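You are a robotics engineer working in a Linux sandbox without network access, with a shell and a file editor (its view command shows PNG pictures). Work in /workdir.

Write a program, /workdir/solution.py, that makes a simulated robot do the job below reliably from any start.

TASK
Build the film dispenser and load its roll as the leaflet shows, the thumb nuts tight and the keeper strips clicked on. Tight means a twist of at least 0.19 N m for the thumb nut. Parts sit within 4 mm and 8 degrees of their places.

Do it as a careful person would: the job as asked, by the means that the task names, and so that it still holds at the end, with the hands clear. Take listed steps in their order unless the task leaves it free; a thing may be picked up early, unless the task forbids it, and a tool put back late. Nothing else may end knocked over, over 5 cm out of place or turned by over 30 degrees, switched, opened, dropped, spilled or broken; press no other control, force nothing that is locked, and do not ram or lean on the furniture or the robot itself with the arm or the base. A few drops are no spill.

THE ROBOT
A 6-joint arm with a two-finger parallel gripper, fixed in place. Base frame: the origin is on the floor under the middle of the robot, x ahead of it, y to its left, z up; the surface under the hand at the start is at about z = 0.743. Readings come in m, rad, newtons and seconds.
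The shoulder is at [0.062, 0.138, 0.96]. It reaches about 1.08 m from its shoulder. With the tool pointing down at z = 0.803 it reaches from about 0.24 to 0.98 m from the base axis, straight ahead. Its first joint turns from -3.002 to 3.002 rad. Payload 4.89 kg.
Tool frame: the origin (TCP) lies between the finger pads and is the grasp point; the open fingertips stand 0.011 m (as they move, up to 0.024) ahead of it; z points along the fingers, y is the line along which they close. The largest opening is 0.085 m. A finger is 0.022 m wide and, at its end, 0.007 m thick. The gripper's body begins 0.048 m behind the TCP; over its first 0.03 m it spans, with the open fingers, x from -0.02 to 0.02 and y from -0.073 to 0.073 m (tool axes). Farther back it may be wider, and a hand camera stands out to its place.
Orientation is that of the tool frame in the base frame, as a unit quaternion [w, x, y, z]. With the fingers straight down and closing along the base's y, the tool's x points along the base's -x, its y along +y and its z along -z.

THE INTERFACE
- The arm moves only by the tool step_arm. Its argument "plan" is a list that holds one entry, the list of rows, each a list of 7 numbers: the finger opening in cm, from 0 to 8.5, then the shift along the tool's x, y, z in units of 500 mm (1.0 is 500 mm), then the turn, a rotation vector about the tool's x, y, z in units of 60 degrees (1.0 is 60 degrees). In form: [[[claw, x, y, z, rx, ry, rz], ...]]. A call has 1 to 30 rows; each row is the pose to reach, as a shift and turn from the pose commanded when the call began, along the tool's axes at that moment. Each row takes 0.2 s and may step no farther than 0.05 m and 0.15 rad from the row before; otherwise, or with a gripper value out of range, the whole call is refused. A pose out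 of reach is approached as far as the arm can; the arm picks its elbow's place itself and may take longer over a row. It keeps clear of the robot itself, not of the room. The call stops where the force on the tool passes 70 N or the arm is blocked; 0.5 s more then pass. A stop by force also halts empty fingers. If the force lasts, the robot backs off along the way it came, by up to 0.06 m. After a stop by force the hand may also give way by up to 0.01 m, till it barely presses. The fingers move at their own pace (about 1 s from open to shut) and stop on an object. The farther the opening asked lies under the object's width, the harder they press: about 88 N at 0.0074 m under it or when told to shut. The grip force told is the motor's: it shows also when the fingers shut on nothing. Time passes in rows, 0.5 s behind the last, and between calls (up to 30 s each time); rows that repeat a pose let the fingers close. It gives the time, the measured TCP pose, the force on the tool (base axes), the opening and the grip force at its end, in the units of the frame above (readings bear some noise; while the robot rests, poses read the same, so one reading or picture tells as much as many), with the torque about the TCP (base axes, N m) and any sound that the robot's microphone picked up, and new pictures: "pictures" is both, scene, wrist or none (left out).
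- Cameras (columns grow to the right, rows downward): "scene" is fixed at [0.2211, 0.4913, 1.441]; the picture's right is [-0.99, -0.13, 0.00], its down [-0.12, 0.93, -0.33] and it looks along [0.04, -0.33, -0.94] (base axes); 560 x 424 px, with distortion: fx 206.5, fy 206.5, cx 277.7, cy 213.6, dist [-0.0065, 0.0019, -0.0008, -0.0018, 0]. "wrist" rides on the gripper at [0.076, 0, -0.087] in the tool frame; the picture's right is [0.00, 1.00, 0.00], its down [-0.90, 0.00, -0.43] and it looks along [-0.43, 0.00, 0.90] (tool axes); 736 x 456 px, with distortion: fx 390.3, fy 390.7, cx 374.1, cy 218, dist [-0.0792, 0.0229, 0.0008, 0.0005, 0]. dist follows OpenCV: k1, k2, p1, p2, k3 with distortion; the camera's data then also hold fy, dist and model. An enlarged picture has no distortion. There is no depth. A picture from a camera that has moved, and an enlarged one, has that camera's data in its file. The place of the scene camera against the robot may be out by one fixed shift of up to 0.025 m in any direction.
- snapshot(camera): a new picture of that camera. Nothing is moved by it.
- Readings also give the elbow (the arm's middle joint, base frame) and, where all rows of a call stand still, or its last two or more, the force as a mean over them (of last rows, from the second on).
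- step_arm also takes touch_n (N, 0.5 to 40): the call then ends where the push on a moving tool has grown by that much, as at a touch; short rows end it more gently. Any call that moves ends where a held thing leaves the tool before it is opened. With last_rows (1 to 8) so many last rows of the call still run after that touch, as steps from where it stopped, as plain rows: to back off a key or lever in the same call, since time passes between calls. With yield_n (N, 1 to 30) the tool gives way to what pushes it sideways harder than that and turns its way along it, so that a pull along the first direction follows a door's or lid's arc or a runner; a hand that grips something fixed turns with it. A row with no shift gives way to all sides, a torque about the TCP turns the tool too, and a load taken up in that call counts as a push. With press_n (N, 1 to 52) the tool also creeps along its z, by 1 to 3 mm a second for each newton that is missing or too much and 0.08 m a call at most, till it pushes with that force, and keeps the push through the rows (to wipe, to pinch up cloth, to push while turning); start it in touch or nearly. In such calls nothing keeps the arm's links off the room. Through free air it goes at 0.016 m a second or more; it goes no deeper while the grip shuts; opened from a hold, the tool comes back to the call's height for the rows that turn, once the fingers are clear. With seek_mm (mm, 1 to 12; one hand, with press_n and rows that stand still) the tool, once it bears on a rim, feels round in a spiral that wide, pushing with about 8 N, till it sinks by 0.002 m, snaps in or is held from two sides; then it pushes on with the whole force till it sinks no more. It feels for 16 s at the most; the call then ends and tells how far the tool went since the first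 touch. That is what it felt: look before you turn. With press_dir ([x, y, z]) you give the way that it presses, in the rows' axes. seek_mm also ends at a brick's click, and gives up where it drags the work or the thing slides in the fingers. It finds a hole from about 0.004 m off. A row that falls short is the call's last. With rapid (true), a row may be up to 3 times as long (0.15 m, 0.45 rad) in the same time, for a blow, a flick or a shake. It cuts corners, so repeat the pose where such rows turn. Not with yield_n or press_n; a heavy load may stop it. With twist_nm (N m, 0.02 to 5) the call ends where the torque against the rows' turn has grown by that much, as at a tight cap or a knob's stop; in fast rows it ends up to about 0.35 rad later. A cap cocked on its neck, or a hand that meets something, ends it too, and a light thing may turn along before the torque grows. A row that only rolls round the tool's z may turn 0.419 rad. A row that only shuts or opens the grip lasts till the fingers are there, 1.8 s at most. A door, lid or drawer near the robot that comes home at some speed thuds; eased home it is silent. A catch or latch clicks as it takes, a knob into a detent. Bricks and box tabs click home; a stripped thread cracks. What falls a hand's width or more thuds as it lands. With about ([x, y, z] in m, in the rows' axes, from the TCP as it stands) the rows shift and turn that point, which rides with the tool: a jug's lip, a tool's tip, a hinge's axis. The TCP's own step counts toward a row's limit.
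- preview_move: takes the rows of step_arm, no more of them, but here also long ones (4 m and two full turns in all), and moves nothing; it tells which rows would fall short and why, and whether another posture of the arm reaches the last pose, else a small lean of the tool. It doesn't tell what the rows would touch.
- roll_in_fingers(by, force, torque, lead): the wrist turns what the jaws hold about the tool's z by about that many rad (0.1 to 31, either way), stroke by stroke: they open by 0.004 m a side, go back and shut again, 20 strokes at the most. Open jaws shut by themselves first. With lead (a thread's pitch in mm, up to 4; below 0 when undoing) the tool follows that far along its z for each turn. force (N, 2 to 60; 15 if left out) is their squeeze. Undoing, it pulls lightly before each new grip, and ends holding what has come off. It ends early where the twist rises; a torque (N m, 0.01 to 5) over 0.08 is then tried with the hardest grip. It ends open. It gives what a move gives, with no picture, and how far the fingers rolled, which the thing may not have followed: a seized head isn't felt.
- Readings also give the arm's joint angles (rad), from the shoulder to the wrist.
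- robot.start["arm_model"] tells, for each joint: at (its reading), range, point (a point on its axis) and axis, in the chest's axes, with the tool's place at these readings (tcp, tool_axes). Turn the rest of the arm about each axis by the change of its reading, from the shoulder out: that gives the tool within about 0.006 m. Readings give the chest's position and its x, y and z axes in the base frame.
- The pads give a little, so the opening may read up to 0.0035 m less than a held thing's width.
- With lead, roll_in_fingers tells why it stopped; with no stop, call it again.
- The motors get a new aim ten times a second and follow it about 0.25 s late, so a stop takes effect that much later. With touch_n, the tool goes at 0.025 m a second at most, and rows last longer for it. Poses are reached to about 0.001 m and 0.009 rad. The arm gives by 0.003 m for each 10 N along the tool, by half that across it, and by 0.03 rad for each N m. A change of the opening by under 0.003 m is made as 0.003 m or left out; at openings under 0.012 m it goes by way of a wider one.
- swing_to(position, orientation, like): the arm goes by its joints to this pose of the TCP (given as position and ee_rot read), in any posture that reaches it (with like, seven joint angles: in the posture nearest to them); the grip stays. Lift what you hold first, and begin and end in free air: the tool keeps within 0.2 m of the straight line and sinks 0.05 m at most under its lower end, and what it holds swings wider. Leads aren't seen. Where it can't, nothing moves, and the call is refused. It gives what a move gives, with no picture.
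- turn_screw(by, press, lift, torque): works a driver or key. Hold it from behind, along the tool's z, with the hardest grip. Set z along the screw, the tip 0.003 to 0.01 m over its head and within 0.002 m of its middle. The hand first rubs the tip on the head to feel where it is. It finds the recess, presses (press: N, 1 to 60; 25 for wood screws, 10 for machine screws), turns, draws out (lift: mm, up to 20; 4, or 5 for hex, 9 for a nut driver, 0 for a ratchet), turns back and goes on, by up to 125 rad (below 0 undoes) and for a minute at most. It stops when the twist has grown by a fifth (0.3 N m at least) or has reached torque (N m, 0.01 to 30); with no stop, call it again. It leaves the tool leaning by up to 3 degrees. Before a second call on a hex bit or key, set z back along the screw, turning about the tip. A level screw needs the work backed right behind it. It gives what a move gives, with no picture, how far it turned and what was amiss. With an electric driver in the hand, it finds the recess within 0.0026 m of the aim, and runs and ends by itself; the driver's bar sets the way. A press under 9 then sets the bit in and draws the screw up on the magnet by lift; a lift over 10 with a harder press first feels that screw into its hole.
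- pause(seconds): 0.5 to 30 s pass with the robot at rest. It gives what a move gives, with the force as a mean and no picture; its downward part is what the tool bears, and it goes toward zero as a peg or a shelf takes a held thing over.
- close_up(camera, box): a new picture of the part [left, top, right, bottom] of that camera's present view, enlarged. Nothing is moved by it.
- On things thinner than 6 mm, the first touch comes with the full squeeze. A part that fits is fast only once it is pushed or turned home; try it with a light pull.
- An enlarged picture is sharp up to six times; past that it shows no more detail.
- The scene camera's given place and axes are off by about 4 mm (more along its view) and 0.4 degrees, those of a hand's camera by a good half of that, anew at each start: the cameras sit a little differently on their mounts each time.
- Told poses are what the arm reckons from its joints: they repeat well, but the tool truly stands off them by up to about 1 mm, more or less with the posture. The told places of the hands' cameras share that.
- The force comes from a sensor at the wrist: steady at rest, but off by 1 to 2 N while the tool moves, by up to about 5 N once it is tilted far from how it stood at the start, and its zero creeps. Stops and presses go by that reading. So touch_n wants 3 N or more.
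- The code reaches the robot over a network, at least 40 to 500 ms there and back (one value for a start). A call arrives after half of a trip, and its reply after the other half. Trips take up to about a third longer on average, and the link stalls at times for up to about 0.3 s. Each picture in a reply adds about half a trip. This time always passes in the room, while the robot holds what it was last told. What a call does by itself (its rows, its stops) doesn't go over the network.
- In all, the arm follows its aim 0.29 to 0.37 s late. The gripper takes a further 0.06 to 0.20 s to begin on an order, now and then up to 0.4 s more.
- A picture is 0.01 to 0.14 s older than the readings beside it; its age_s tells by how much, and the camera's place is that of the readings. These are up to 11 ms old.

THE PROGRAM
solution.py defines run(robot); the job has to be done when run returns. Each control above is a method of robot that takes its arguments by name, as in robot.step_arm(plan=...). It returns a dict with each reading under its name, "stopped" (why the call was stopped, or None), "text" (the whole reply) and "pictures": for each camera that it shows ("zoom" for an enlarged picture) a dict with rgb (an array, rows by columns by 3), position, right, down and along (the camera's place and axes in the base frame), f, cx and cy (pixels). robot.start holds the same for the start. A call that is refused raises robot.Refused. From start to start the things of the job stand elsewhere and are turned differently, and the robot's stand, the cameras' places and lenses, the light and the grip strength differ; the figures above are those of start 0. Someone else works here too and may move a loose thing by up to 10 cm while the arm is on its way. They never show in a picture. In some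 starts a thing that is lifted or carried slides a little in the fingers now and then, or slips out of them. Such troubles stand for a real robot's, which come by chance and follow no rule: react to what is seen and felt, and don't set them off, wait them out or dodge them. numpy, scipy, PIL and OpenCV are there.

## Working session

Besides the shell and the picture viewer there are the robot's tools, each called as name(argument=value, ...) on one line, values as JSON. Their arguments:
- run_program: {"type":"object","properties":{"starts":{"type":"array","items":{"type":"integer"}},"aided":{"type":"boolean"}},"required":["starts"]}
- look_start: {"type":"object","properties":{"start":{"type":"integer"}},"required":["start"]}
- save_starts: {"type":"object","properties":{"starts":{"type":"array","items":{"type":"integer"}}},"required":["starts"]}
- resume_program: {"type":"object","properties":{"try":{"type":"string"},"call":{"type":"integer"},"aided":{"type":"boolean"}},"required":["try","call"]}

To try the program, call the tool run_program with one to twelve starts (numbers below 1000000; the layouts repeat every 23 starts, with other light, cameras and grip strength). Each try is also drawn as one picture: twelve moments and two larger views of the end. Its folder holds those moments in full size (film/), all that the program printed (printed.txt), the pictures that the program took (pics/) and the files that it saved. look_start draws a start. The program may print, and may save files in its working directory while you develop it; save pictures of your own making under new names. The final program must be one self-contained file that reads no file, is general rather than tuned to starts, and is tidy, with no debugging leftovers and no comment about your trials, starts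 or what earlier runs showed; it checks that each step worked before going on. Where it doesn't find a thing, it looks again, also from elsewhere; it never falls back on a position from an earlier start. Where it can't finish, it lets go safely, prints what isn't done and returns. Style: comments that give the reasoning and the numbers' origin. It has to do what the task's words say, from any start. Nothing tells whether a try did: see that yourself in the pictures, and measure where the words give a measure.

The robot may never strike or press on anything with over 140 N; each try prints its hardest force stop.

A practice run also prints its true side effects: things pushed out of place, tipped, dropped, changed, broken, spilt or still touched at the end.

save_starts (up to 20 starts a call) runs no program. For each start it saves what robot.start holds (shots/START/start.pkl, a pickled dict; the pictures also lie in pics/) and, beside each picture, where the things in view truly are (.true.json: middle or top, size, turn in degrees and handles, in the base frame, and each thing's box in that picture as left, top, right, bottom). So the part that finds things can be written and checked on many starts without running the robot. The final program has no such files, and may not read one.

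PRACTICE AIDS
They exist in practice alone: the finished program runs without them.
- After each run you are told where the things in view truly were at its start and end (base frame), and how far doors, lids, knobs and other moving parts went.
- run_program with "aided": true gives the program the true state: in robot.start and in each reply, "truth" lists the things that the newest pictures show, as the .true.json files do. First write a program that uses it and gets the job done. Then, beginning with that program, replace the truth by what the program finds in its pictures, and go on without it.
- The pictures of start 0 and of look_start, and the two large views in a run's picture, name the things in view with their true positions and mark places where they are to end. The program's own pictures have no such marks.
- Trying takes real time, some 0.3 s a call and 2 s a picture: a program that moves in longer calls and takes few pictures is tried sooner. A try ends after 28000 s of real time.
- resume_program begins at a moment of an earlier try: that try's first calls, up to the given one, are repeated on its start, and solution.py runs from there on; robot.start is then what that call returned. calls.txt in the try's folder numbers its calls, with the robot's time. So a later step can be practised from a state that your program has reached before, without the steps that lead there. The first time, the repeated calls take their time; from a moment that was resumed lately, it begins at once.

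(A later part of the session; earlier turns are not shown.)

View /workdir/pics/m.png

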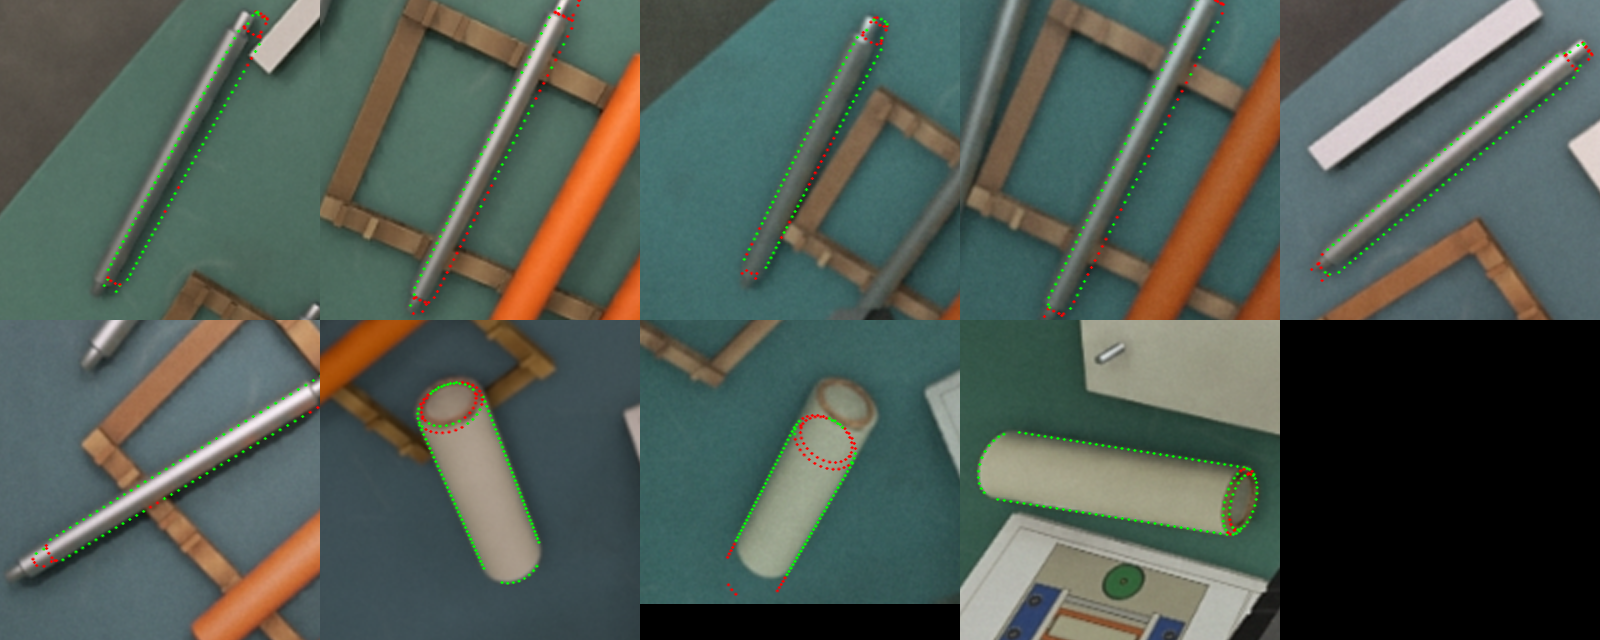

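```bash
cd /workdir && wc -l src/*.py && cat src/00_head.py src/10_geometry.py src/20_shapes.py src/30_parts.py
```

```text
   14 src/00_head.py
   78 src/10_geometry.py
  146 src/20_shapes.py
  170 src/30_parts.py
  204 src/40_camera.py
  231 src/45_finding.py
  146 src/50_arm.py
  989 total
"""Builds the film dispenser as its leaflet shows and loads the roll."""

import functools
import itertools
from types import SimpleNamespace

import cv2
import numpy as np
from scipy.optimize import least_squares
from scipy.spatial.transform import Rotation

PIXEL_ORIGIN = 0.5


# --------------------------------------------------------------------------
# Geometry. A pose is a 4 x 4 matrix in the robot's base frame, in metres.
# --------------------------------------------------------------------------

MM = 0.001
DEG = np.pi / 180
UP = np.array([0.0, 0.0, 1.0])


def make_pose(place=(0, 0, 0), axes=None):
    pose = np.eye(4)
    pose[:3, 3] = place
    if axes is not None:
        pose[:3, :3] = axes
    return pose


def shift(x=0.0, y=0.0, z=0.0):
    return make_pose((x, y, z))


def turn(x=0.0, y=0.0, z=0.0):
    return make_pose(axes=cv2.Rodrigues(np.array([x, y, z], float))[0])


def nudge(change):
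    """The pose of a change given as three shifts and a rotation vector."""
    return shift(*change[:3]) @ turn(*change[3:6])


def inverse(pose):
    return make_pose(-pose[:3, :3].T @ pose[:3, 3], pose[:3, :3].T)


def apply(pose, points):
    return np.asarray(points, float) @ pose[:3, :3].T + pose[:3, 3]


def rotation_vector(pose):
    return Rotation.from_matrix(pose[:3, :3]).as_rotvec()


def length(vector):
    return np.linalg.norm(vector, axis=-1)


def unit(vector):
    vector = np.asarray(vector, float)
    return vector / (length(vector)[..., None] + 1e-12)


def wrap(angle, period=2 * np.pi):
    return (angle + period / 2) % period - period / 2


def bearing(vector):
    return np.arctan2(vector[1], vector[0])


def level(angle):
    """The level unit vector with this bearing."""
    return np.array([np.cos(angle), np.sin(angle), 0.0])


def turn_onto(start, goal):
    """The least rotation that takes one direction to another."""
    axis = np.cross(start, goal)
    return turn(*unit(axis) * np.arctan2(length(axis), np.dot(start, goal)))


def turned_about(pose, point, rotation):
    return shift(*point) @ rotation @ shift(*-np.asarray(point)) @ pose


def raised(pose, by):
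    return shift(z=by) @ pose


# --------------------------------------------------------------------------
# Shapes. A shape lists the edges that a camera can see and the solids that
# hide other edges.
# --------------------------------------------------------------------------

class Shape:
    def __init__(self):
        self.lines = []      # (from, to)
        self.rings = []      # (centre, axis number, radius)
        self.flanks = []     # (foot, axis number, radius, length): outlines of cylinders
        self.boxes = []      # (low corner, high corner)
        self.tubes = []      # (foot, axis number, radius, length, bore radius)

    def line(self, *corners):
        self.lines += [(np.array(a, float), np.array(b, float)) for a, b in zip(corners, corners[1:])]

    def ring(self, centre, axis, radius):
        self.rings.append((np.array(centre, float), axis, radius))

    def box(self, low, high):
        self.boxes.append((np.minimum(low, high).astype(float), np.maximum(low, high).astype(float)))

    def tube(self, foot, axis, radius, size, bore=0.0):
        self.tubes.append((np.array(foot, float), axis, radius, size, bore))
        self.flanks.append((np.array(foot, float), axis, radius, size))

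    def frame(self, x0, x1, y0, y1, z):
        self.line((x0, y0, z), (x1, y0, z), (x1, y1, z), (x0, y1, z), (x0, y0, z))

    def edge_points(self, eye, spacing):
        """Points along all edges as seen from eye, and the edges' directions there."""
        lines = list(self.lines)
        for foot, axis, radius, size in self.flanks:
            along = np.eye(3)[axis]
            toward = (eye - foot) * (1 - along)
            near = radius / max(length(toward), 1e-9)
            if near < 0.5:
                for side in (-1, 1):
                    out = near * unit(toward) + side * np.sqrt(1 - near ** 2) * np.cross(along, unit(toward))
                    lines.append((foot + radius * out, foot + radius * out + size * along))
        points, directions = [], []
        for a, b in lines:
            count = max(1, int(length(b - a) / spacing))
            points.append(a + np.outer((np.arange(count) + 0.5) / count, b - a))
            directions.append(np.tile(unit(b - a), (count, 1)))
        for centre, axis, radius in self.rings:
            angles = np.linspace(0, 2 * np.pi, max(10, int(2 * np.pi * radius / spacing)), endpoint=False)
            u, v = np.eye(3)[(axis + 1) % 3], np.eye(3)[(axis + 2) % 3]
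            points.append(centre + radius * (np.outer(np.cos(angles), u) + np.outer(np.sin(angles), v)))
            directions.append(np.outer(-np.sin(angles), u) + np.outer(np.cos(angles), v))
        return np.vstack(points), np.vstack(directions)

    def hides(self, points, eye, margin):
        """Which points lie behind the solids, these being swollen by margin."""
        ray = eye - points
        ray[np.abs(ray) < 1e-9] = 1e-9
        hidden = np.zeros(len(points), bool)
        for low, high in self.boxes:
            a, b = (low - margin - points) / ray, (high + margin - points) / ray
            hidden |= np.maximum(np.minimum(a, b).max(1), 0) < np.minimum(np.maximum(a, b).min(1), 1)
        for foot, axis, radius, size, bore in self.tubes:
            start = points - foot
            a, b = (-margin - start[:, axis]) / ray[:, axis], (size + margin - start[:, axis]) / ray[:, axis]
            p, d = np.delete(start, axis, 1), np.delete(ray, axis, 1)
            nearest = -(p * d).sum(1) / (d * d).sum(1)
            miss = length(p + nearest[:, None] * d)
            outer = np.sqrt(np.maximum((radius + margin) ** 2 - miss ** 2, 0)) / length(d)
            enter = np.maximum(np.maximum(np.minimum(a, b), nearest - outer), 0)
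            leave = np.minimum(np.minimum(np.maximum(a, b), nearest + outer), 1)
            through = enter < leave
            if bore > max(margin, 0):
                inner = np.sqrt(np.maximum((bore - margin) ** 2 - miss ** 2, 0)) / length(d)
                through &= (enter < nearest - inner) | (leave > nearest + inner)
            hidden |= through
        return hidden

    def distance(self, points):
        """How far the points are from the nearest solid (0 inside)."""
        gaps = [length(np.maximum(np.maximum(low - points, points - high), 0)) for low, high in self.boxes]
        for foot, axis, radius, size, bore in self.tubes:
            offset = points - foot
            out = length(np.delete(offset, axis, -1))
            gaps.append(np.hypot(np.maximum(np.maximum(out - radius, bore - out), 0),
                                 np.maximum(np.maximum(-offset[..., axis], offset[..., axis] - size), 0)))
        return np.min(gaps, 0)


def skins_of(shape):
    """For each solid, points spread over its surface: 4 mm apart, more on large solids."""
    def steps(a, b, spacing):
        return np.linspace(a, b, int(np.ceil((b - a) / spacing)) + 1)

    skins = []
    for low, high in shape.boxes:
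        spacing = max(4.0, np.median(high - low) / 6)
        grid = np.stack(np.meshgrid(*(steps(a, b, spacing) for a, b in zip(low, high))), -1).reshape(-1, 3)
        skins.append(grid[((grid == low) | (grid == high)).any(1)])
    for foot, axis, radius, size, bore in shape.tubes:
        spacing, points = max(4.0, radius / 4), []
        circles = [(radius, at) for at in steps(0, size, spacing)]
        circles += [(r, at) for r in steps(bore, radius, spacing)[:-1] for at in (0, size)]
        for r, at in circles:
            angles = np.linspace(0, 2 * np.pi, 4 * int(np.pi * r / spacing / 2 + 1), endpoint=False)
            circle = np.column_stack([np.full(len(angles), at), r * np.cos(angles), r * np.sin(angles)])
            points.append(foot + np.roll(circle, axis, 1))
        skins.append(np.vstack(points))
    return skins


class Body:
    """A shape at a pose; scale is the length in metres of one unit of the shape."""

    def __init__(self, kind, pose, scale, shape=None):
        self.kind, self.pose, self.scale = kind, pose, scale
        self.shape = shape or SHAPES[kind]

    @property
    def place(self):
        return self.pose[:3, 3]

    def at(self, pose):
        return Body(self.kind, pose, self.scale, self.shape)

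    def to_world(self, points):
        return apply(self.pose, np.asarray(points, float) * self.scale)

    def to_own(self, points):
        return apply(inverse(self.pose), points) / self.scale

    def distance(self, points):
        return self.shape.distance(self.to_own(points)) * self.scale

    def skin(self):
        return self.to_world(np.vstack(skins_of(self.shape)))

    def bounds(self):
        return self.skin.min(0), self.skin.max(0)

    @property
    def middle(self):
        return np.mean(self.bounds, 0)


# --------------------------------------------------------------------------
# The kit. Its parts keep their proportions, so the figures below, measured in
# close-ups, are millimetres for a base 300 mm long; the program measures the
# base and scales them. Each part's origin is in the middle of its underside,
# z up, but a rod (roller, bar, roll) has it in its centre. Long parts lie along x.
# --------------------------------------------------------------------------

# The plate stands on feet; y points to the rear, where the cheeks go.
BASE = SimpleNamespace(half_length=149.85, half_width=103.9, underside=4.1, top=9.8, stud_x=126.6,
                       stud_row=36.7, stud_radius=2.85, stud_top=30.0, socket_y=-68.45,
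                       socket_radius=13.95, socket_bore=8.8, socket_top=21.7)
# The wall stands on the foot's edge at -y. Each slot has a place along x and a floor.
CHEEK = SimpleNamespace(half_length=61.7, half_width=29.93, foot=4.2, wall=7.42, top=42.8, hole_x=31.75,
                        hole_y=14.05, hole_radius=3.43, roller_slot=19.65, roller_floor=20.2,
                        bar_slot=49.6, bar_floor=25.8, half_slot=4.3, chamfer=2.2)
NUT = SimpleNamespace(radius=11.8, top=16.7, collar_radius=7.5, collar=5.4, bore=3.2)
ROLLER = SimpleNamespace(radius=11.1, half_body=81.1, chamfer=1.1, pin_radius=3.8, half_length=90.6)
BAR = SimpleNamespace(radius=6.05, half_body=81.1, chamfer=1.3, pin_radius=3.8, half_length=90.6)
# The film roll's "pins" are the ends of its card core.
ROLL = SimpleNamespace(radius=21.0, half_body=73.7, chamfer=0.5, pin_radius=17.85, half_length=75.95)
# A keeper has a pocket underneath that takes the top of a cheek's wall.
KEEPER = SimpleNamespace(half_length=65.05, half_width=6.55, top=11.9, pocket=3.7)
POST = SimpleNamespace(radius=8.4, shoulder=29.6, pin_radius=4.75, top=35.5)
DISH = SimpleNamespace(radius=35.55, inner=32.75, top=22.1, floor=5.4, hole=5.2)
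RODS = {"roller": ROLLER, "bar": BAR, "roll": ROLL}


def stud_places():
    """The studs' feet on the base: rear left, rear right, front left, front right."""
    return [np.array([side * BASE.stud_x, BASE.stud_row + row * CHEEK.hole_x, BASE.top])
            for row in (1, -1) for side in (-1, 1)]


def base_shape():
    shape, x, y = Shape(), BASE.half_length, BASE.half_width
    shape.box((-x, -y, BASE.underside), (x, y, BASE.top))
    shape.frame(-x, x, -y, y, BASE.top)
    shape.frame(-x, x, -y, y, BASE.underside)
    for foot in stud_places():
        shape.tube(foot, 2, BASE.stud_radius, BASE.stud_top - BASE.top - 1)
        shape.ring((*foot[:2], BASE.stud_top), 2, BASE.stud_radius - 1)
    shape.tube((0, BASE.socket_y, BASE.top), 2, BASE.socket_radius, BASE.socket_top - BASE.top, BASE.socket_bore)
    shape.ring((0, BASE.socket_y, BASE.socket_top), 2, BASE.socket_radius)
    return shape


def cheek_shape():
    shape, c = Shape(), CHEEK
    x, y, face = c.half_length, c.half_width, c.wall - c.half_width
    shape.box((-x, -y, 0), (x, y, c.foot))
    shape.frame(-x, x, face, y, c.foot)
    shape.frame(-x, x, -y, y, 0)
    slots = [(-c.bar_slot, c.bar_floor), (-c.roller_slot, c.roller_floor),
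             (c.roller_slot, c.roller_floor), (c.bar_slot, c.bar_floor)]
    outline, left = [(-x, c.foot)], -x
    for middle, floor in [*slots, (x + c.half_slot, c.foot)]:
        right = middle - c.half_slot
        shape.box((left, -y, 0), (right, face, c.top - c.chamfer))
        shape.box((left + c.chamfer, -y, 0), (right - c.chamfer, face, c.top))
        outline += [(left, c.top - c.chamfer), (left + c.chamfer, c.top), (right - c.chamfer, c.top),
                    (right, c.top - c.chamfer), (right, floor)]
        left = middle + c.half_slot
        if left < x:
            shape.box((right - 1, -y, 0), (left + 1, face, floor))
            outline.append((left, floor))
    for side in (-y, face):
        shape.line(*[(along, side, up) for along, up in outline])
    for side in (-1, 1):
        shape.ring((side * c.hole_x, c.hole_y, c.foot), 2, c.hole_radius)
    return shape


def nut_shape():
    shape = Shape()
    shape.tube((0, 0, NUT.collar), 2, NUT.radius, NUT.top - NUT.collar, NUT.bore)
    shape.tube((0, 0, 0), 2, NUT.collar_radius, NUT.collar, NUT.bore)
    for height, radius in ((NUT.top, NUT.radius), (NUT.top, NUT.bore), (NUT.collar, NUT.radius),
                           (0, NUT.collar_radius), (0, NUT.bore)):
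        shape.ring((0, 0, height), 2, radius)
    return shape


def rod_shape(rod):
    shape, straight = Shape(), rod.half_body - rod.chamfer
    shape.tube((-straight, 0, 0), 0, rod.radius, 2 * straight)
    for side in (-1, 1):
        shape.tube((min(side * rod.half_body, side * rod.half_length), 0, 0), 0, rod.pin_radius,
                   rod.half_length - rod.half_body)
        shape.ring((side * rod.half_body, 0, 0), 0, rod.radius - rod.chamfer)
        shape.ring((side * rod.half_length, 0, 0), 0, rod.pin_radius - 0.5)
    return shape


def keeper_shape():
    shape, x, y = Shape(), KEEPER.half_length, KEEPER.half_width
    shape.box((-x, -y, 0), (x, y, KEEPER.top))
    for height in (0, KEEPER.top):
        shape.frame(-x, x, -y, y, height)
    for corner in ((x, y), (x, -y), (-x, y), (-x, -y)):
        shape.line((*corner, 0), (*corner, KEEPER.top))
    x, y = CHEEK.half_length + 0.4, CHEEK.wall / 2 + 0.4
    shape.frame(-x, x, -y, y, 0)
    return shape


def post_shape():
    shape = Shape()
    shape.tube((0, 0, 0), 2, POST.radius, POST.shoulder)
    shape.tube((0, 0, POST.shoulder), 2, POST.pin_radius, POST.top - POST.shoulder - 1.5)
    for height, radius in ((0, POST.radius), (POST.shoulder, POST.radius), (POST.top, POST.pin_radius - 1.2)):
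        shape.ring((0, 0, height), 2, radius)
    return shape


def dish_shape():
    shape = Shape()
    shape.tube((0, 0, 0), 2, DISH.radius, DISH.top, DISH.inner)
    shape.tubes.append((np.zeros(3), 2, DISH.radius, DISH.floor, DISH.hole))
    for height, radius in ((0, DISH.radius), (DISH.top, DISH.radius), (DISH.top, DISH.inner),
                           (DISH.floor, DISH.inner), (DISH.floor, DISH.hole), (0, DISH.hole)):
        shape.ring((0, 0, height), 2, radius)
    return shape


def kit_shapes():
    return {"base": base_shape(), "cheek": cheek_shape(), "nut": nut_shape(), "keeper": keeper_shape(),
            "post": post_shape(), "dish": dish_shape(), **{kind: rod_shape(rod) for kind, rod in RODS.items()}}


SHAPES = kit_shapes()

# The ways a part can come to lie, the right way up first. A cheek that has fallen on its face
# rests on the edges of its foot and its wall.
TENT = np.pi + np.arctan2(CHEEK.top - CHEEK.foot, 2 * CHEEK.half_width - CHEEK.wall)
LIES = {"cheek": [turn(), turn(x=np.pi / 2), turn(x=TENT)], "post": [turn(), turn(y=np.pi / 2)],
        **dict.fromkeys(("nut", "keeper", "dish"), [turn(), turn(x=np.pi / 2), turn(x=np.pi)]),
        **dict.fromkeys(RODS, [turn()])}


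def lying(kind, lie, scale):
    """The part lying that way on the plane z = 0, its middle over the origin."""
    body = Body(kind, lie, scale)
    return body.at(shift(*-body.middle[:2], -body.bounds[0][2]) @ lie)


def fingertip(opening):
    """How far the fingertips stand ahead of the TCP.

    The fingers swing on 57.5 mm links, from 11 mm ahead when open to 24 mm when shut."""
    return np.sqrt(0.0575 ** 2 - (opening / 2 - 0.0055) ** 2) - 0.033


@functools.lru_cache(maxsize=None)
def hand_shape(opening_mm, fingers_only=False):
    """The hand in the tool frame, in millimetres: pads, fingers, links, body and both cameras."""
    shape, pad, tip = Shape(), opening_mm / 2, fingertip(opening_mm * MM) / MM
    for side in (-1, 1):
        shape.box((-11, side * pad, tip - 38), (11, side * (pad + 7.5), tip))
        shape.box((-8, side * pad, tip - 38), (8, side * (pad + 11), tip - 4))
        shape.box((-8, side * pad, tip - 38), (8, side * (pad + 14), tip - 9))
        shape.box((-14, side * (pad + 1), tip - 55), (14, side * (pad + 22), tip - 34))
        shape.box((-20, side * (pad + 1), -75), (20, side * (pad + 33), tip - 41))
    if not fingers_only:
        shape.box((-20, -62, -110), (20, 62, -48))
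        shape.tube((0, 0, -300), 2, 45, 235)
        shape.box((0, -20, -125), (102, 20, -80))
        shape.box((-90, -22, -135), (0, 22, -80))
    return shape
```

```bash
cd /workdir && cat src/40_camera.py
```

```text
# --------------------------------------------------------------------------
# Pictures, and fitting a body's edges to them.
# --------------------------------------------------------------------------

class Picture:
    """A picture with its camera. mount_error corrects the told camera pose."""

    def __init__(self, data, mount_error=np.eye(4), hand=()):
        self.rgb = np.asarray(data["rgb"])
        axes = np.column_stack([data["right"], data["down"], data["along"]])
        self.told = make_pose(data["position"], Rotation.from_matrix(axes).as_matrix())
        self.pose = self.told @ mount_error
        self.focal = np.array([data["f"], data.get("fy", data["f"])], float)
        self.centre = np.array([data["cx"], data["cy"]], float) - PIXEL_ORIGIN
        self.dist = np.array(data.get("dist", np.zeros(5)), float)
        self.size = np.array(self.rgb.shape[1::-1])
        self.hand = list(hand)
        self._slopes = {}

    @property
    def eye(self):
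        return self.pose[:3, 3]

    def to_pixels(self, in_camera):
        depth = np.maximum(in_camera[..., 2], 1e-3)
        # Far outside the picture the distortion polynomial means nothing.
        x, y = np.clip(in_camera[..., 0] / depth, -2, 2), np.clip(in_camera[..., 1] / depth, -2, 2)
        k1, k2, p1, p2, k3 = self.dist
        r2 = x * x + y * y
        gain = 1 + r2 * (k1 + r2 * (k2 + r2 * k3))
        bent = np.stack([x * gain + 2 * p1 * x * y + p2 * (r2 + 2 * x * x),
                         y * gain + 2 * p2 * x * y + p1 * (r2 + 2 * y * y)], -1)
        return bent * self.focal + self.centre

    def project(self, points):
        return self.to_pixels(apply(inverse(self.pose), points))

    def rays(self, pixels):
        pixels = np.asarray(pixels, float)
        bent = ((pixels - self.centre) / self.focal).reshape(-1, 1, 2)
        flat = cv2.undistortPoints(bent, np.eye(3), self.dist).reshape(pixels.shape)
        return np.concatenate([flat, np.ones_like(flat[..., :1])], -1) @ self.pose[:3, :3].T

    def on_level(self, pixels, height):
        rays = self.rays(pixels)
        return self.eye + rays * (height - self.eye[2]) / np.minimum(rays[..., 2:], -1e-3)

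    def contains(self, pixels, border=0):
        return ((pixels >= border) & (pixels <= self.size - 1 - border)).all(-1)

    def shows(self, points, others=(), border=4):
        """Which points are in the picture and not behind the hand or the other bodies."""
        seen = self.contains(self.project(points), border)
        for body in [*self.hand, *others]:
            if seen.any():
                seen[seen] = ~body.shape.hides(body.to_own(points[seen]), body.to_own(self.eye), 0.8)
        return seen

    def silhouette(self, bodies, grown=0):
        """The pixels that these bodies cover, grown by so many pixels."""
        mask = np.zeros(self.rgb.shape[:2], np.uint8)
        for body in bodies:
            for skin in skins_of(body.shape):
                in_camera = apply(inverse(self.pose), body.to_world(skin))
                pixels = self.to_pixels(in_camera[in_camera[:, 2] > 0.01]).round().astype(np.int32)
                if len(pixels):
                    cv2.fillConvexPoly(mask, cv2.convexHull(pixels), 1)
        return cv2.dilate(mask, disc(grown))

    def hand_mask(self):
        return self.silhouette(self.hand, 4)

    def slopes(self, shrink):
        """Colour gradients of the picture, shrunk that many times, and the size of their grain.

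        They are taken of the logarithm, so that an edge counts alike in light and in shade."""
        if shrink not in self._slopes:
            image = np.log(self.rgb.astype(np.float32) + 25)
            image = cv2.GaussianBlur(image, (0, 0), 0.7 * shrink)[::shrink, ::shrink]
            across, down = (cv2.Scharr(image, -1, *order, scale=1 / 32) for order in ((1, 0), (0, 1)))
            self._slopes[shrink] = across, down, float(np.median(length(across[::3, ::3])))
        return self._slopes[shrink]


def disc(radius):
    return cv2.getStructuringElement(cv2.MORPH_ELLIPSE, (2 * int(radius) + 1,) * 2)


def sample(image, pixels):
    return cv2.remap(image, pixels.astype(np.float32), None, cv2.INTER_LINEAR, borderMode=cv2.BORDER_REPLICATE)


class EdgeProbe:
    """A body's visible edge points in one picture, with the picture's edges beside each.

    offsets (pixels along the normal) and strengths (0 to 1) list the likeliest edges per point;
    rates tells how each point moves along its normal as the body shifts and turns in frame."""

    def __init__(self, body, frame, picture, others, shrink, reach):
        self.picture = picture
        eye = body.to_own(picture.eye)
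        pixel = max(body.distance(picture.eye), 0.08) / picture.focal[0] / body.scale
        points, directions = body.shape.edge_points(eye, min(5 * pixel * np.sqrt(shrink), 4.0))
        keep = ~body.shape.hides(points, eye, -0.15)
        facing = keep.sum()
        keep[keep] = picture.shows(body.to_world(points[keep]), others, 3 * shrink)
        self.share_seen = keep.sum() / max(facing, 1)
        self.points = points[keep]
        self.pixels = picture.project(body.to_world(self.points))
        tangents = unit(picture.project(body.to_world(self.points + 0.1 * directions[keep])) - self.pixels)
        self.normals = tangents[:, ::-1] * (1, -1)
        in_frame = apply(inverse(frame), body.to_world(self.points))
        moved = [picture.project(apply(frame @ nudge(1e-5 * change), in_frame)) for change in np.eye(6)]
        self.rates = np.column_stack([((m - self.pixels) * self.normals).sum(1) / 1e-5 for m in moved])
        self.offsets = self.strengths = np.zeros((0, 6))
        if keep.any():
            self._find_edges(tangents, shrink, reach)

    def _find_edges(self, tangents, shrink, reach):
        across, down, grain = self.picture.slopes(shrink)
        line = self.pixels[:, None] / shrink + np.arange(-reach, reach + 1)[:, None] * self.normals[:, None]
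        gx, gy = (np.mean([sample(slope, line + side * tangents[:, None]) for side in (-1.5, 0, 1.5)], 0)
                  for slope in (across, down))
        nx, ny = self.normals[:, 0, None, None], self.normals[:, 1, None, None]
        steep, askew = length(gx * nx + gy * ny), length(gx * ny - gy * nx)
        before, peak, after = steep[:, :-2], steep[:, 1:-1], steep[:, 2:]
        clear = np.maximum(peak - 2 * askew[:, 1:-1] - grain, 0)
        strength = clear / (clear + 0.02) * ((peak > before) & (peak >= after))
        offset = np.arange(1 - reach, reach) + 0.5 * (after - before) / np.maximum(2 * peak - before - after, 1e-6)
        best = np.argsort(-strength, 1)[:, :6]
        self.strengths = np.take_along_axis(strength, best, 1)
        self.offsets = np.take_along_axis(offset, best, 1) * shrink * (self.strengths > 0)

    def matches(self, within):
        """The points that have an edge within so many pixels, and that edge's offset."""
        near = self.strengths * (np.abs(self.offsets) < within)
        best = near.argmax(1)[:, None]
        return np.take_along_axis(near, best, 1)[:, 0] > 0.2, np.take_along_axis(self.offsets, best, 1)[:, 0]


class Fit:
    """The pose near body.pose at which the body's edges lie best on those of the pictures.

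    spread gives the doubt about that pose along and about the axes of frame, by default the
    body's own (m, rad; 0 holds it fixed). Many trial poses are weighed on shrunk pictures, so
    that a neighbouring edge can't trap the search, and the best is refined on ever finer ones.
    support is the share of the visible edge points that end on an edge."""

    def __init__(self, body, pictures, spread, others=(), frame=None):
        spread, frame = np.asarray(spread, float), body.pose if frame is None else frame
        first = [EdgeProbe(body, frame, picture, others, 1, 4) for picture in pictures]
        doubt = [np.percentile(length(p.rates * spread), 80) if len(p.points) else 1.0 for p in first]
        # The search covers 2.5 times the doubt in at most 24 pixels of the shrunk picture.
        shrinks = 2 ** np.clip(np.ceil(np.log2(np.maximum(doubt, 0.1) * 2.5 / 24)), 0, 3).astype(int)
        self.body, total, reach = body, np.zeros(6), int(np.clip(max(doubt / shrinks) * 2.5, 6, 24))
        for stage in range(int(np.log2(shrinks.max())) + 3):
            probes = [EdgeProbe(self.body, frame, p, others, s, reach) for p, s in zip(pictures, shrinks)]
            if sum(len(probe.points) for probe in probes) < 8:
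                break
            total += self._best_step(probes, shrinks, spread, total, reach, search=stage == 0)
            self.body = body.at(frame @ nudge(total * spread) @ inverse(frame) @ body.pose)
            shrinks, reach = np.maximum(shrinks // (2 if stage else 1), 1), 6
        self.probes = [EdgeProbe(self.body, frame, picture, others, 1, 6) for picture in pictures]
        # Edges are rounded by some tenths of a millimetre, which shows in enlarged pictures.
        slack = [max(1.2, 0.35 * MM * p.focal[0] / length(p.eye - self.body.place)) for p in pictures]
        self.found = [probe.matches(within)[0] for probe, within in zip(self.probes, slack)]
        found = np.concatenate(self.found)
        self.count = len(found)
        self.support = found.mean() if len(found) >= 8 else 0.0
        self.share_seen = max(probe.share_seen for probe in self.probes)
        self.change = total * spread

    @staticmethod
    def _best_step(probes, shrinks, spread, so_far, reach, search):
        """The change of pose, in units of spread, that the probes' edges favour."""
        rates = np.vstack([p.rates / s for p, s in zip(probes, shrinks)]) * spread
        offsets = np.vstack([p.offsets / s for p, s in zip(probes, shrinks)]).astype(np.float32)
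        strengths = np.vstack([p.strengths for p in probes]).astype(np.float32)
        if search:
            thin = slice(None, None, len(rates) // 300 + 1)
            rates, offsets, strengths = rates[thin], offsets[thin], strengths[thin]
        # Neighbouring points err alike, so all of them count as 60 independent ones at most.
        weight, no_edge = min(1.0, 60 / len(rates)), 0.15

        def weigh(steps, blur):
            miss = offsets - (steps @ rates.T).astype(np.float32)[..., None]
            pull = strengths * np.exp(-0.5 * (miss / np.float32(blur)) ** 2)
            likelihood = pull.sum(-1) + no_edge
            merit = weight * np.log(pull.max(-1) + no_edge).sum(-1) - 0.5 * ((steps + so_far) ** 2).sum(-1)
            return merit, pull / likelihood[..., None]

        steps, blurs = np.zeros((1, 6)), [2.0, 1.5, 1.0, 1.0, 0.8, 0.8]
        if search:
            trials = np.random.default_rng(0).normal(size=(1200, 6)) * (spread > 0)
            blurs = np.geomspace(max(reach / 7, 1.5), 0.9, 8)
            steps = np.vstack([steps, trials[np.argsort(-weigh(trials, blurs[0])[0])[:40]]])
        for blur in blurs:
            share = weigh(steps, blur)[1] * weight / blur ** 2
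            stiffness = (rates.T * share.sum(-1)[:, None]) @ rates + np.eye(6)
            steps = np.linalg.solve(stiffness, ((share * offsets).sum(-1) @ rates - so_far)[..., None])[..., 0]
        return steps[weigh(steps, blurs[-1])[0].argmax()]
```

```bash
cd /workdir && cat src/45_finding.py
```

```text
# --------------------------------------------------------------------------
# Finding things in a picture.
# --------------------------------------------------------------------------

class TopView:
    """A picture seen from straight above: a square of cells on the level plane through centre."""

    def __init__(self, picture, centre, radius, cell):
        self.centre, self.cell, self.middle = np.array(centre, float), cell, int(radius / cell)
        across, along = np.meshgrid(*2 * [np.arange(-self.middle, self.middle + 1) * cell])
        self.points = self.centre + np.dstack([across, along, 0 * across])
        self.pixels = picture.project(self.points)
        self.seen = (picture.contains(self.pixels) & (np.hypot(across, along) < radius)
                     & (sample(picture.hand_mask, self.pixels) == 0))

    def of(self, image):
        return sample(image, self.pixels) * self.seen

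    def patches(self, likeness, size, turns, least, most):
        """Up to most patches of this length and width that stand out in the map likeness (0 to 1).

        A patch scores its mean likeness, less that just beside it and that just beyond its ends,
        so a larger or longer area of the same colour scores low. Gives (score, pose) for each."""
        long, wide = (2 * int(round(side / self.cell / 2 - 0.5)) + 1 for side in size)
        rim = 2 * max(2, int(8 * MM / self.cell))
        found, likeness = [], likeness.astype(np.float32)
        while len(found) < most and likeness.sum() > least * long * wide:
            best = (least, None, None)
            for angle in np.arange(turns) * np.pi / turns:
                spin = cv2.getRotationMatrix2D((self.middle, self.middle), angle / DEG, 1)
                spun = cv2.warpAffine(likeness, spin, likeness.shape)
                inside, wider, longer = (cv2.boxFilter(spun, -1, box, normalize=False)
                                         for box in ((long, wide), (long, wide + rim), (long + rim, wide)))
                score = inside / (long * wide) - (0.6 * (wider - inside) / long + 0.4 * (longer - inside) / wide) / rim
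                _, top, _, at = cv2.minMaxLoc(score)
                if top > best[0]:
                    best = (top, angle, cv2.invertAffineTransform(spin) @ (*at, 1))
            score, angle, at = best
            if at is None:
                break
            found.append((score, shift(*self.centre) @ shift(*(at - self.middle) * self.cell) @ turn(z=angle)))
            outline = cv2.boxPoints((tuple(at), (long + 2, wide + 2), angle / DEG))
            cv2.fillConvexPoly(likeness, outline.round().astype(np.int32), 0)
        return found


def ramp(value, low, high):
    """0 at low, 1 at high, even between."""
    return np.clip((value - low) / (high - low), 0, 1)


def spot_base(picture, centre, scales):
    """Poses and scales at which a pale plate of the base's proportions lies in the picture."""
    view = TopView(picture, centre, 0.48, 4 * MM)
    # The base is pale in all three colours and the table is not, whatever the colour cast.
    dullest = view.of(picture.rgb.min(2).astype(np.float32))
    dark, pale = np.percentile(dullest[view.seen], [25, 93])
    likeness = ramp(dullest, 0.7 * dark + 0.3 * pale, 0.45 * dark + 0.55 * pale + 1)
    found = [(score, Body("base", raised(pose, -BASE.top * scale), scale)) for scale in scales
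             for score, pose in view.patches(likeness, 2 * scale * np.array([BASE.half_length, BASE.half_width]),
                                             45, 0.5, 1)]
    return max(found, key=lambda entry: entry[0], default=(0, None))


def calibrate(base, mount_error, fits, touched=None):
    """The base's pose and scale and the camera's mount error that explain all these fits at once.

    touched is a point of the plate's top that the fingertips have felt."""
    edges = []
    for probe in (fit.probes[0] for fit in fits):
        on_edge, offsets = probe.matches(1.5)
        pixels = probe.pixels + offsets[:, None] * probe.normals
        edges.append((probe.picture, probe.points[on_edge], pixels[on_edge], probe.normals[on_edge]))

    def changed(x):
        return Body("base", base.pose @ nudge(x[:6]), base.scale * (1 + x[6])), mount_error @ nudge(x[7:])

    def misses(x):
        body, error = changed(x)
        # In pixels; the other terms are weighed so that their usual error counts as one pixel.
        terms = [((picture.to_pixels(apply(inverse(picture.told @ error), body.to_world(points))) - pixels)
                  * normals).sum(1) for picture, points, pixels, normals in edges]
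        terms += [error[:3, 3] / (6 * MM), rotation_vector(error) / 0.008, body.pose[2, :2] / 0.002,
                  (body.place - base.place) / 0.03]
        if touched is not None:
            terms.append(np.full(100, body.to_own(touched)[2] - BASE.top))
        return np.concatenate(terms)

    return changed(least_squares(misses, np.zeros(13), x_scale=MM, loss="soft_l1", f_scale=0.5).x)


class Colours:
    """Tells the parts from the table by their tint: the logarithms of red and of blue over green.

    The base's plate is taken as white, which removes the camera's colour cast. The tints are
    then about: table (-0.35, 0.05), cheek (-0.5, 0.6), dish (-0.7, -0.5), roller (0.55, -1),
    post (0.15, -0.8), the wooden rest (0.2, -0.4) and all grey or white parts (-0.03, 0.03).
    The limits below lie between these."""

    GREY = np.array([-0.03, 0.03], np.float32)

    def __init__(self, picture, base):
        view = TopView(picture, base.place, 0.25, 4 * MM)
        colours = sample(picture.rgb, view.pixels)
        gap = base.distance(view.points + BASE.top * base.scale * UP)
        self.white = np.median(colours[view.seen & (gap < 2 * MM)], 0).astype(np.float32)
        tints = self._split(colours[view.seen & (gap > 15 * MM)])[:, :2]
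        strength = length(tints - self.GREY)
        self.table = np.median(tints[strength >= min(0.12, np.median(strength))], 0)

    def _split(self, rgb):
        red, green, blue = np.moveaxis(np.log(rgb / self.white + 0.03), -1, 0)
        return np.stack([red - green, blue - green, green], -1)

    def maps(self, picture):
        """For each kind of thing, how much each pixel looks like it (0 to 1)."""
        split = self._split(cv2.GaussianBlur(picture.rgb.astype(np.float32), (0, 0), 0.7))
        tint, red, blue = split[..., :2], split[..., 0], split[..., 1]
        bare = (length(tint - self.table) < 0.5 * length(self.table - self.GREY)) & (picture.hand_mask == 0)
        bare = cv2.morphologyEx(bare.astype(np.uint8), cv2.MORPH_OPEN, disc(2))
        # Sheen and shade change the table's look, so parts are compared with the table near them.
        usual = np.array([*self.table, np.median(split[..., 2][bare >= bare.max()])], np.float32)
        weight = cv2.blur(bare.astype(np.float32), (151, 151))[..., None]
        table = (cv2.blur(split * bare[..., None], (151, 151)) + 0.01 * usual) / (weight + 0.01)
        grey = ramp(length(tint - self.GREY) / length(table[..., :2] - self.GREY), 0.7, 0.4)
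        light, bluer = split[..., 2] - table[..., 2], blue - table[..., 1]
        return {"table": bare, "bar": grey, "nut": grey * ramp(light, 0.2, 0.0),
                "keeper": grey * ramp(light, 0.0, 0.25), "roll": grey * ramp(light, -0.2, 0.0),
                "cheek": ramp(bluer, 0.1, 0.25), "roller": ramp(red, 0.2, 0.35),
                "dish": ramp(bluer, -0.08, -0.18) * ramp(red, -0.1, -0.25),
                "post": ramp(blue, -0.2, -0.4) * ramp(np.abs(red - 0.1), 0.35, 0.25),
                "wood": ramp(red, 0.0, 0.1) * ramp(blue, -0.08, -0.2)}


def spot_leaflet(pictures, colours, base, outward):
    """The leaflet on its easel, as a board to keep clear of, or None.

    Its foot is the longest straight border, facing the robot, of the large white area that no
    picture shows as table. The board is 0.32 m tall and leans back by about 35 degrees; 28 are
    assumed to be safe."""
    views = [TopView(picture, base.place + 0.15 * outward, 0.65, 4 * MM) for picture in pictures]
    paper, table = np.zeros((2, *views[0].seen.shape))
    for picture, view in zip(pictures, views):
        maps = colours.maps(picture)
        paper += view.of(maps["keeper"] * (1 - picture.silhouette([base], 3)))
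        table += view.of(maps["table"])
    times_seen = sum(view.seen for view in views)
    area = cv2.morphologyEx((paper > 0.3 * times_seen).astype(np.uint8), cv2.MORPH_CLOSE, disc(5))
    area[(table > 0.5 * times_seen) | (base.distance(views[0].points) < 8 * MM)] = 0
    outlines = cv2.findContours(area, cv2.RETR_EXTERNAL, cv2.CHAIN_APPROX_NONE)[0]
    area = cv2.morphologyEx(cv2.drawContours(area, outlines, -1, 1, -1), cv2.MORPH_OPEN, disc(9))
    outlines = cv2.findContours(area, cv2.RETR_EXTERNAL, cv2.CHAIN_APPROX_NONE)[0]
    if not outlines:
        return None
    columns, rows = max(outlines, key=cv2.contourArea)[:, 0].T
    border = views[0].points[rows, columns]
    lines = []
    for angle in bearing(outward) + np.arange(-45, 46) * DEG:
        depth = border @ level(angle)
        near = np.abs(depth - np.arange(depth.min(), depth.min() + 0.06, 2 * MM)[:, None]) < 4 * MM
        on_line = near[near.sum(1).argmax()]
        lines.append((on_line.sum(), angle, depth[on_line].mean()))
    _, angle, depth = max(lines)
    foot = shift(*depth * level(angle)[:2], base.place[2]) @ turn(z=angle - np.pi / 2)
    along, back, _ = apply(inverse(foot), border).T / MM
    shape = Shape()
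    shape.box((along[np.abs(back) < 15].min() - 10, 0, 0), (along[np.abs(back) < 15].max() + 10, 150, 330))
    return Body("leaflet", foot @ turn(x=-28 * DEG), MM, shape)


def fit_lying(kind, lie, place, scale, pictures, others):
    """The best fit of a part that lies that way at about this level pose, either way round."""
    body = lying(kind, lie, scale)
    long, wide, _ = body.bounds[1] - body.bounds[0]
    if kind in RODS:
        # A rod may lie on the table, on its rest 10 mm higher, or with one end on each.
        return Fit(body.at(raised(place, 5 * MM) @ body.pose), pictures,
                   (7 * MM, 5 * MM, 5 * MM, 0, 0.04, 0.3 * wide / long + 0.03), others)
    slack = 3 * MM + 0.1 * wide
    if kind != "cheek" and kind != "keeper" and abs(lie[2, 2]) > 0.9:
        turns, spin = 1, 0
    else:
        turns, spin = (2, 0.25 * wide / long + 0.03) if long > 0.05 else (8, 0.25)
    fits = [Fit(body.at(place @ turn(z=angle) @ body.pose), pictures, (slack, slack, MM, 0, 0, spin), others, place)
            for angle in np.arange(turns) * 2 * np.pi / turns]
    return max(fits, key=lambda fit: fit.support)


def spot_parts(picture, maps, centre, radius, scale, wanted, fixed):
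    """The loose parts round centre, a point on the table, that the picture shows whole.

    wanted counts them by kind; fixed are the bodies to leave out. A patch of the right colour
    and size on the table gives a guess, and the part's edges have to bear it out."""
    free = 1 - picture.silhouette(fixed, 2)
    tabletop = np.zeros_like(free)
    bare = cv2.findNonZero(cv2.morphologyEx(maps["table"], cv2.MORPH_OPEN, disc(7)))
    if bare is not None:
        tabletop = cv2.dilate(cv2.fillConvexPoly(tabletop, cv2.convexHull(bare), 1), disc(2))
    sightings = []
    for kind, count in wanted.items():
        low, high = lying(kind, turn(), scale).bounds
        long, wide, tall = high - low
        view = TopView(picture, centre + tall / 2 * UP, radius, max(2 * MM, wide / 14))
        turns = 1 if long < 1.2 * wide else max(18, int(3 * long / wide))
        for score, place in view.patches(view.of(maps[kind] * free * tabletop), (long, wide), turns, 0.4, count + 2):
            place = raised(place, -tall / 2)
            ends = apply(place, [(side * (long / 2 + 6 * MM), 0, tall / 2) for side in (-1, 0, 1)])
            if not picture.shows(ends).all() or (length(ends - view.centre) > radius).any():
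                continue
            for lie in LIES[kind]:
                fit = fit_lying(kind, lie, place, scale, [picture], ())
                inside = picture.silhouette([fit.body]) > 0
                if fit.support > 0.6 and fit.share_seen > 0.8 and maps[kind][inside].mean() > 0.55:
                    sightings.append((score * fit.support, fit.body))
                    if fit.support > 0.75:
                        break
    parts = []
    for quality, body in sorted(sightings, key=lambda entry: -entry[0]):
        if not any(same_place(body, other) for _, other in parts):
            parts.append((quality, body))
    return parts


def same_place(body, other):
    """Whether two sightings cover much the same piece of the table."""
    if length(body.middle - other.middle) > 0.12:
        return False
    other = other.at(raised(other.pose, body.middle[2] - other.middle[2]))
    return max((a.distance(b.skin) < 4 * MM).mean() for a, b in ((body, other), (other, body))) > 0.4
```

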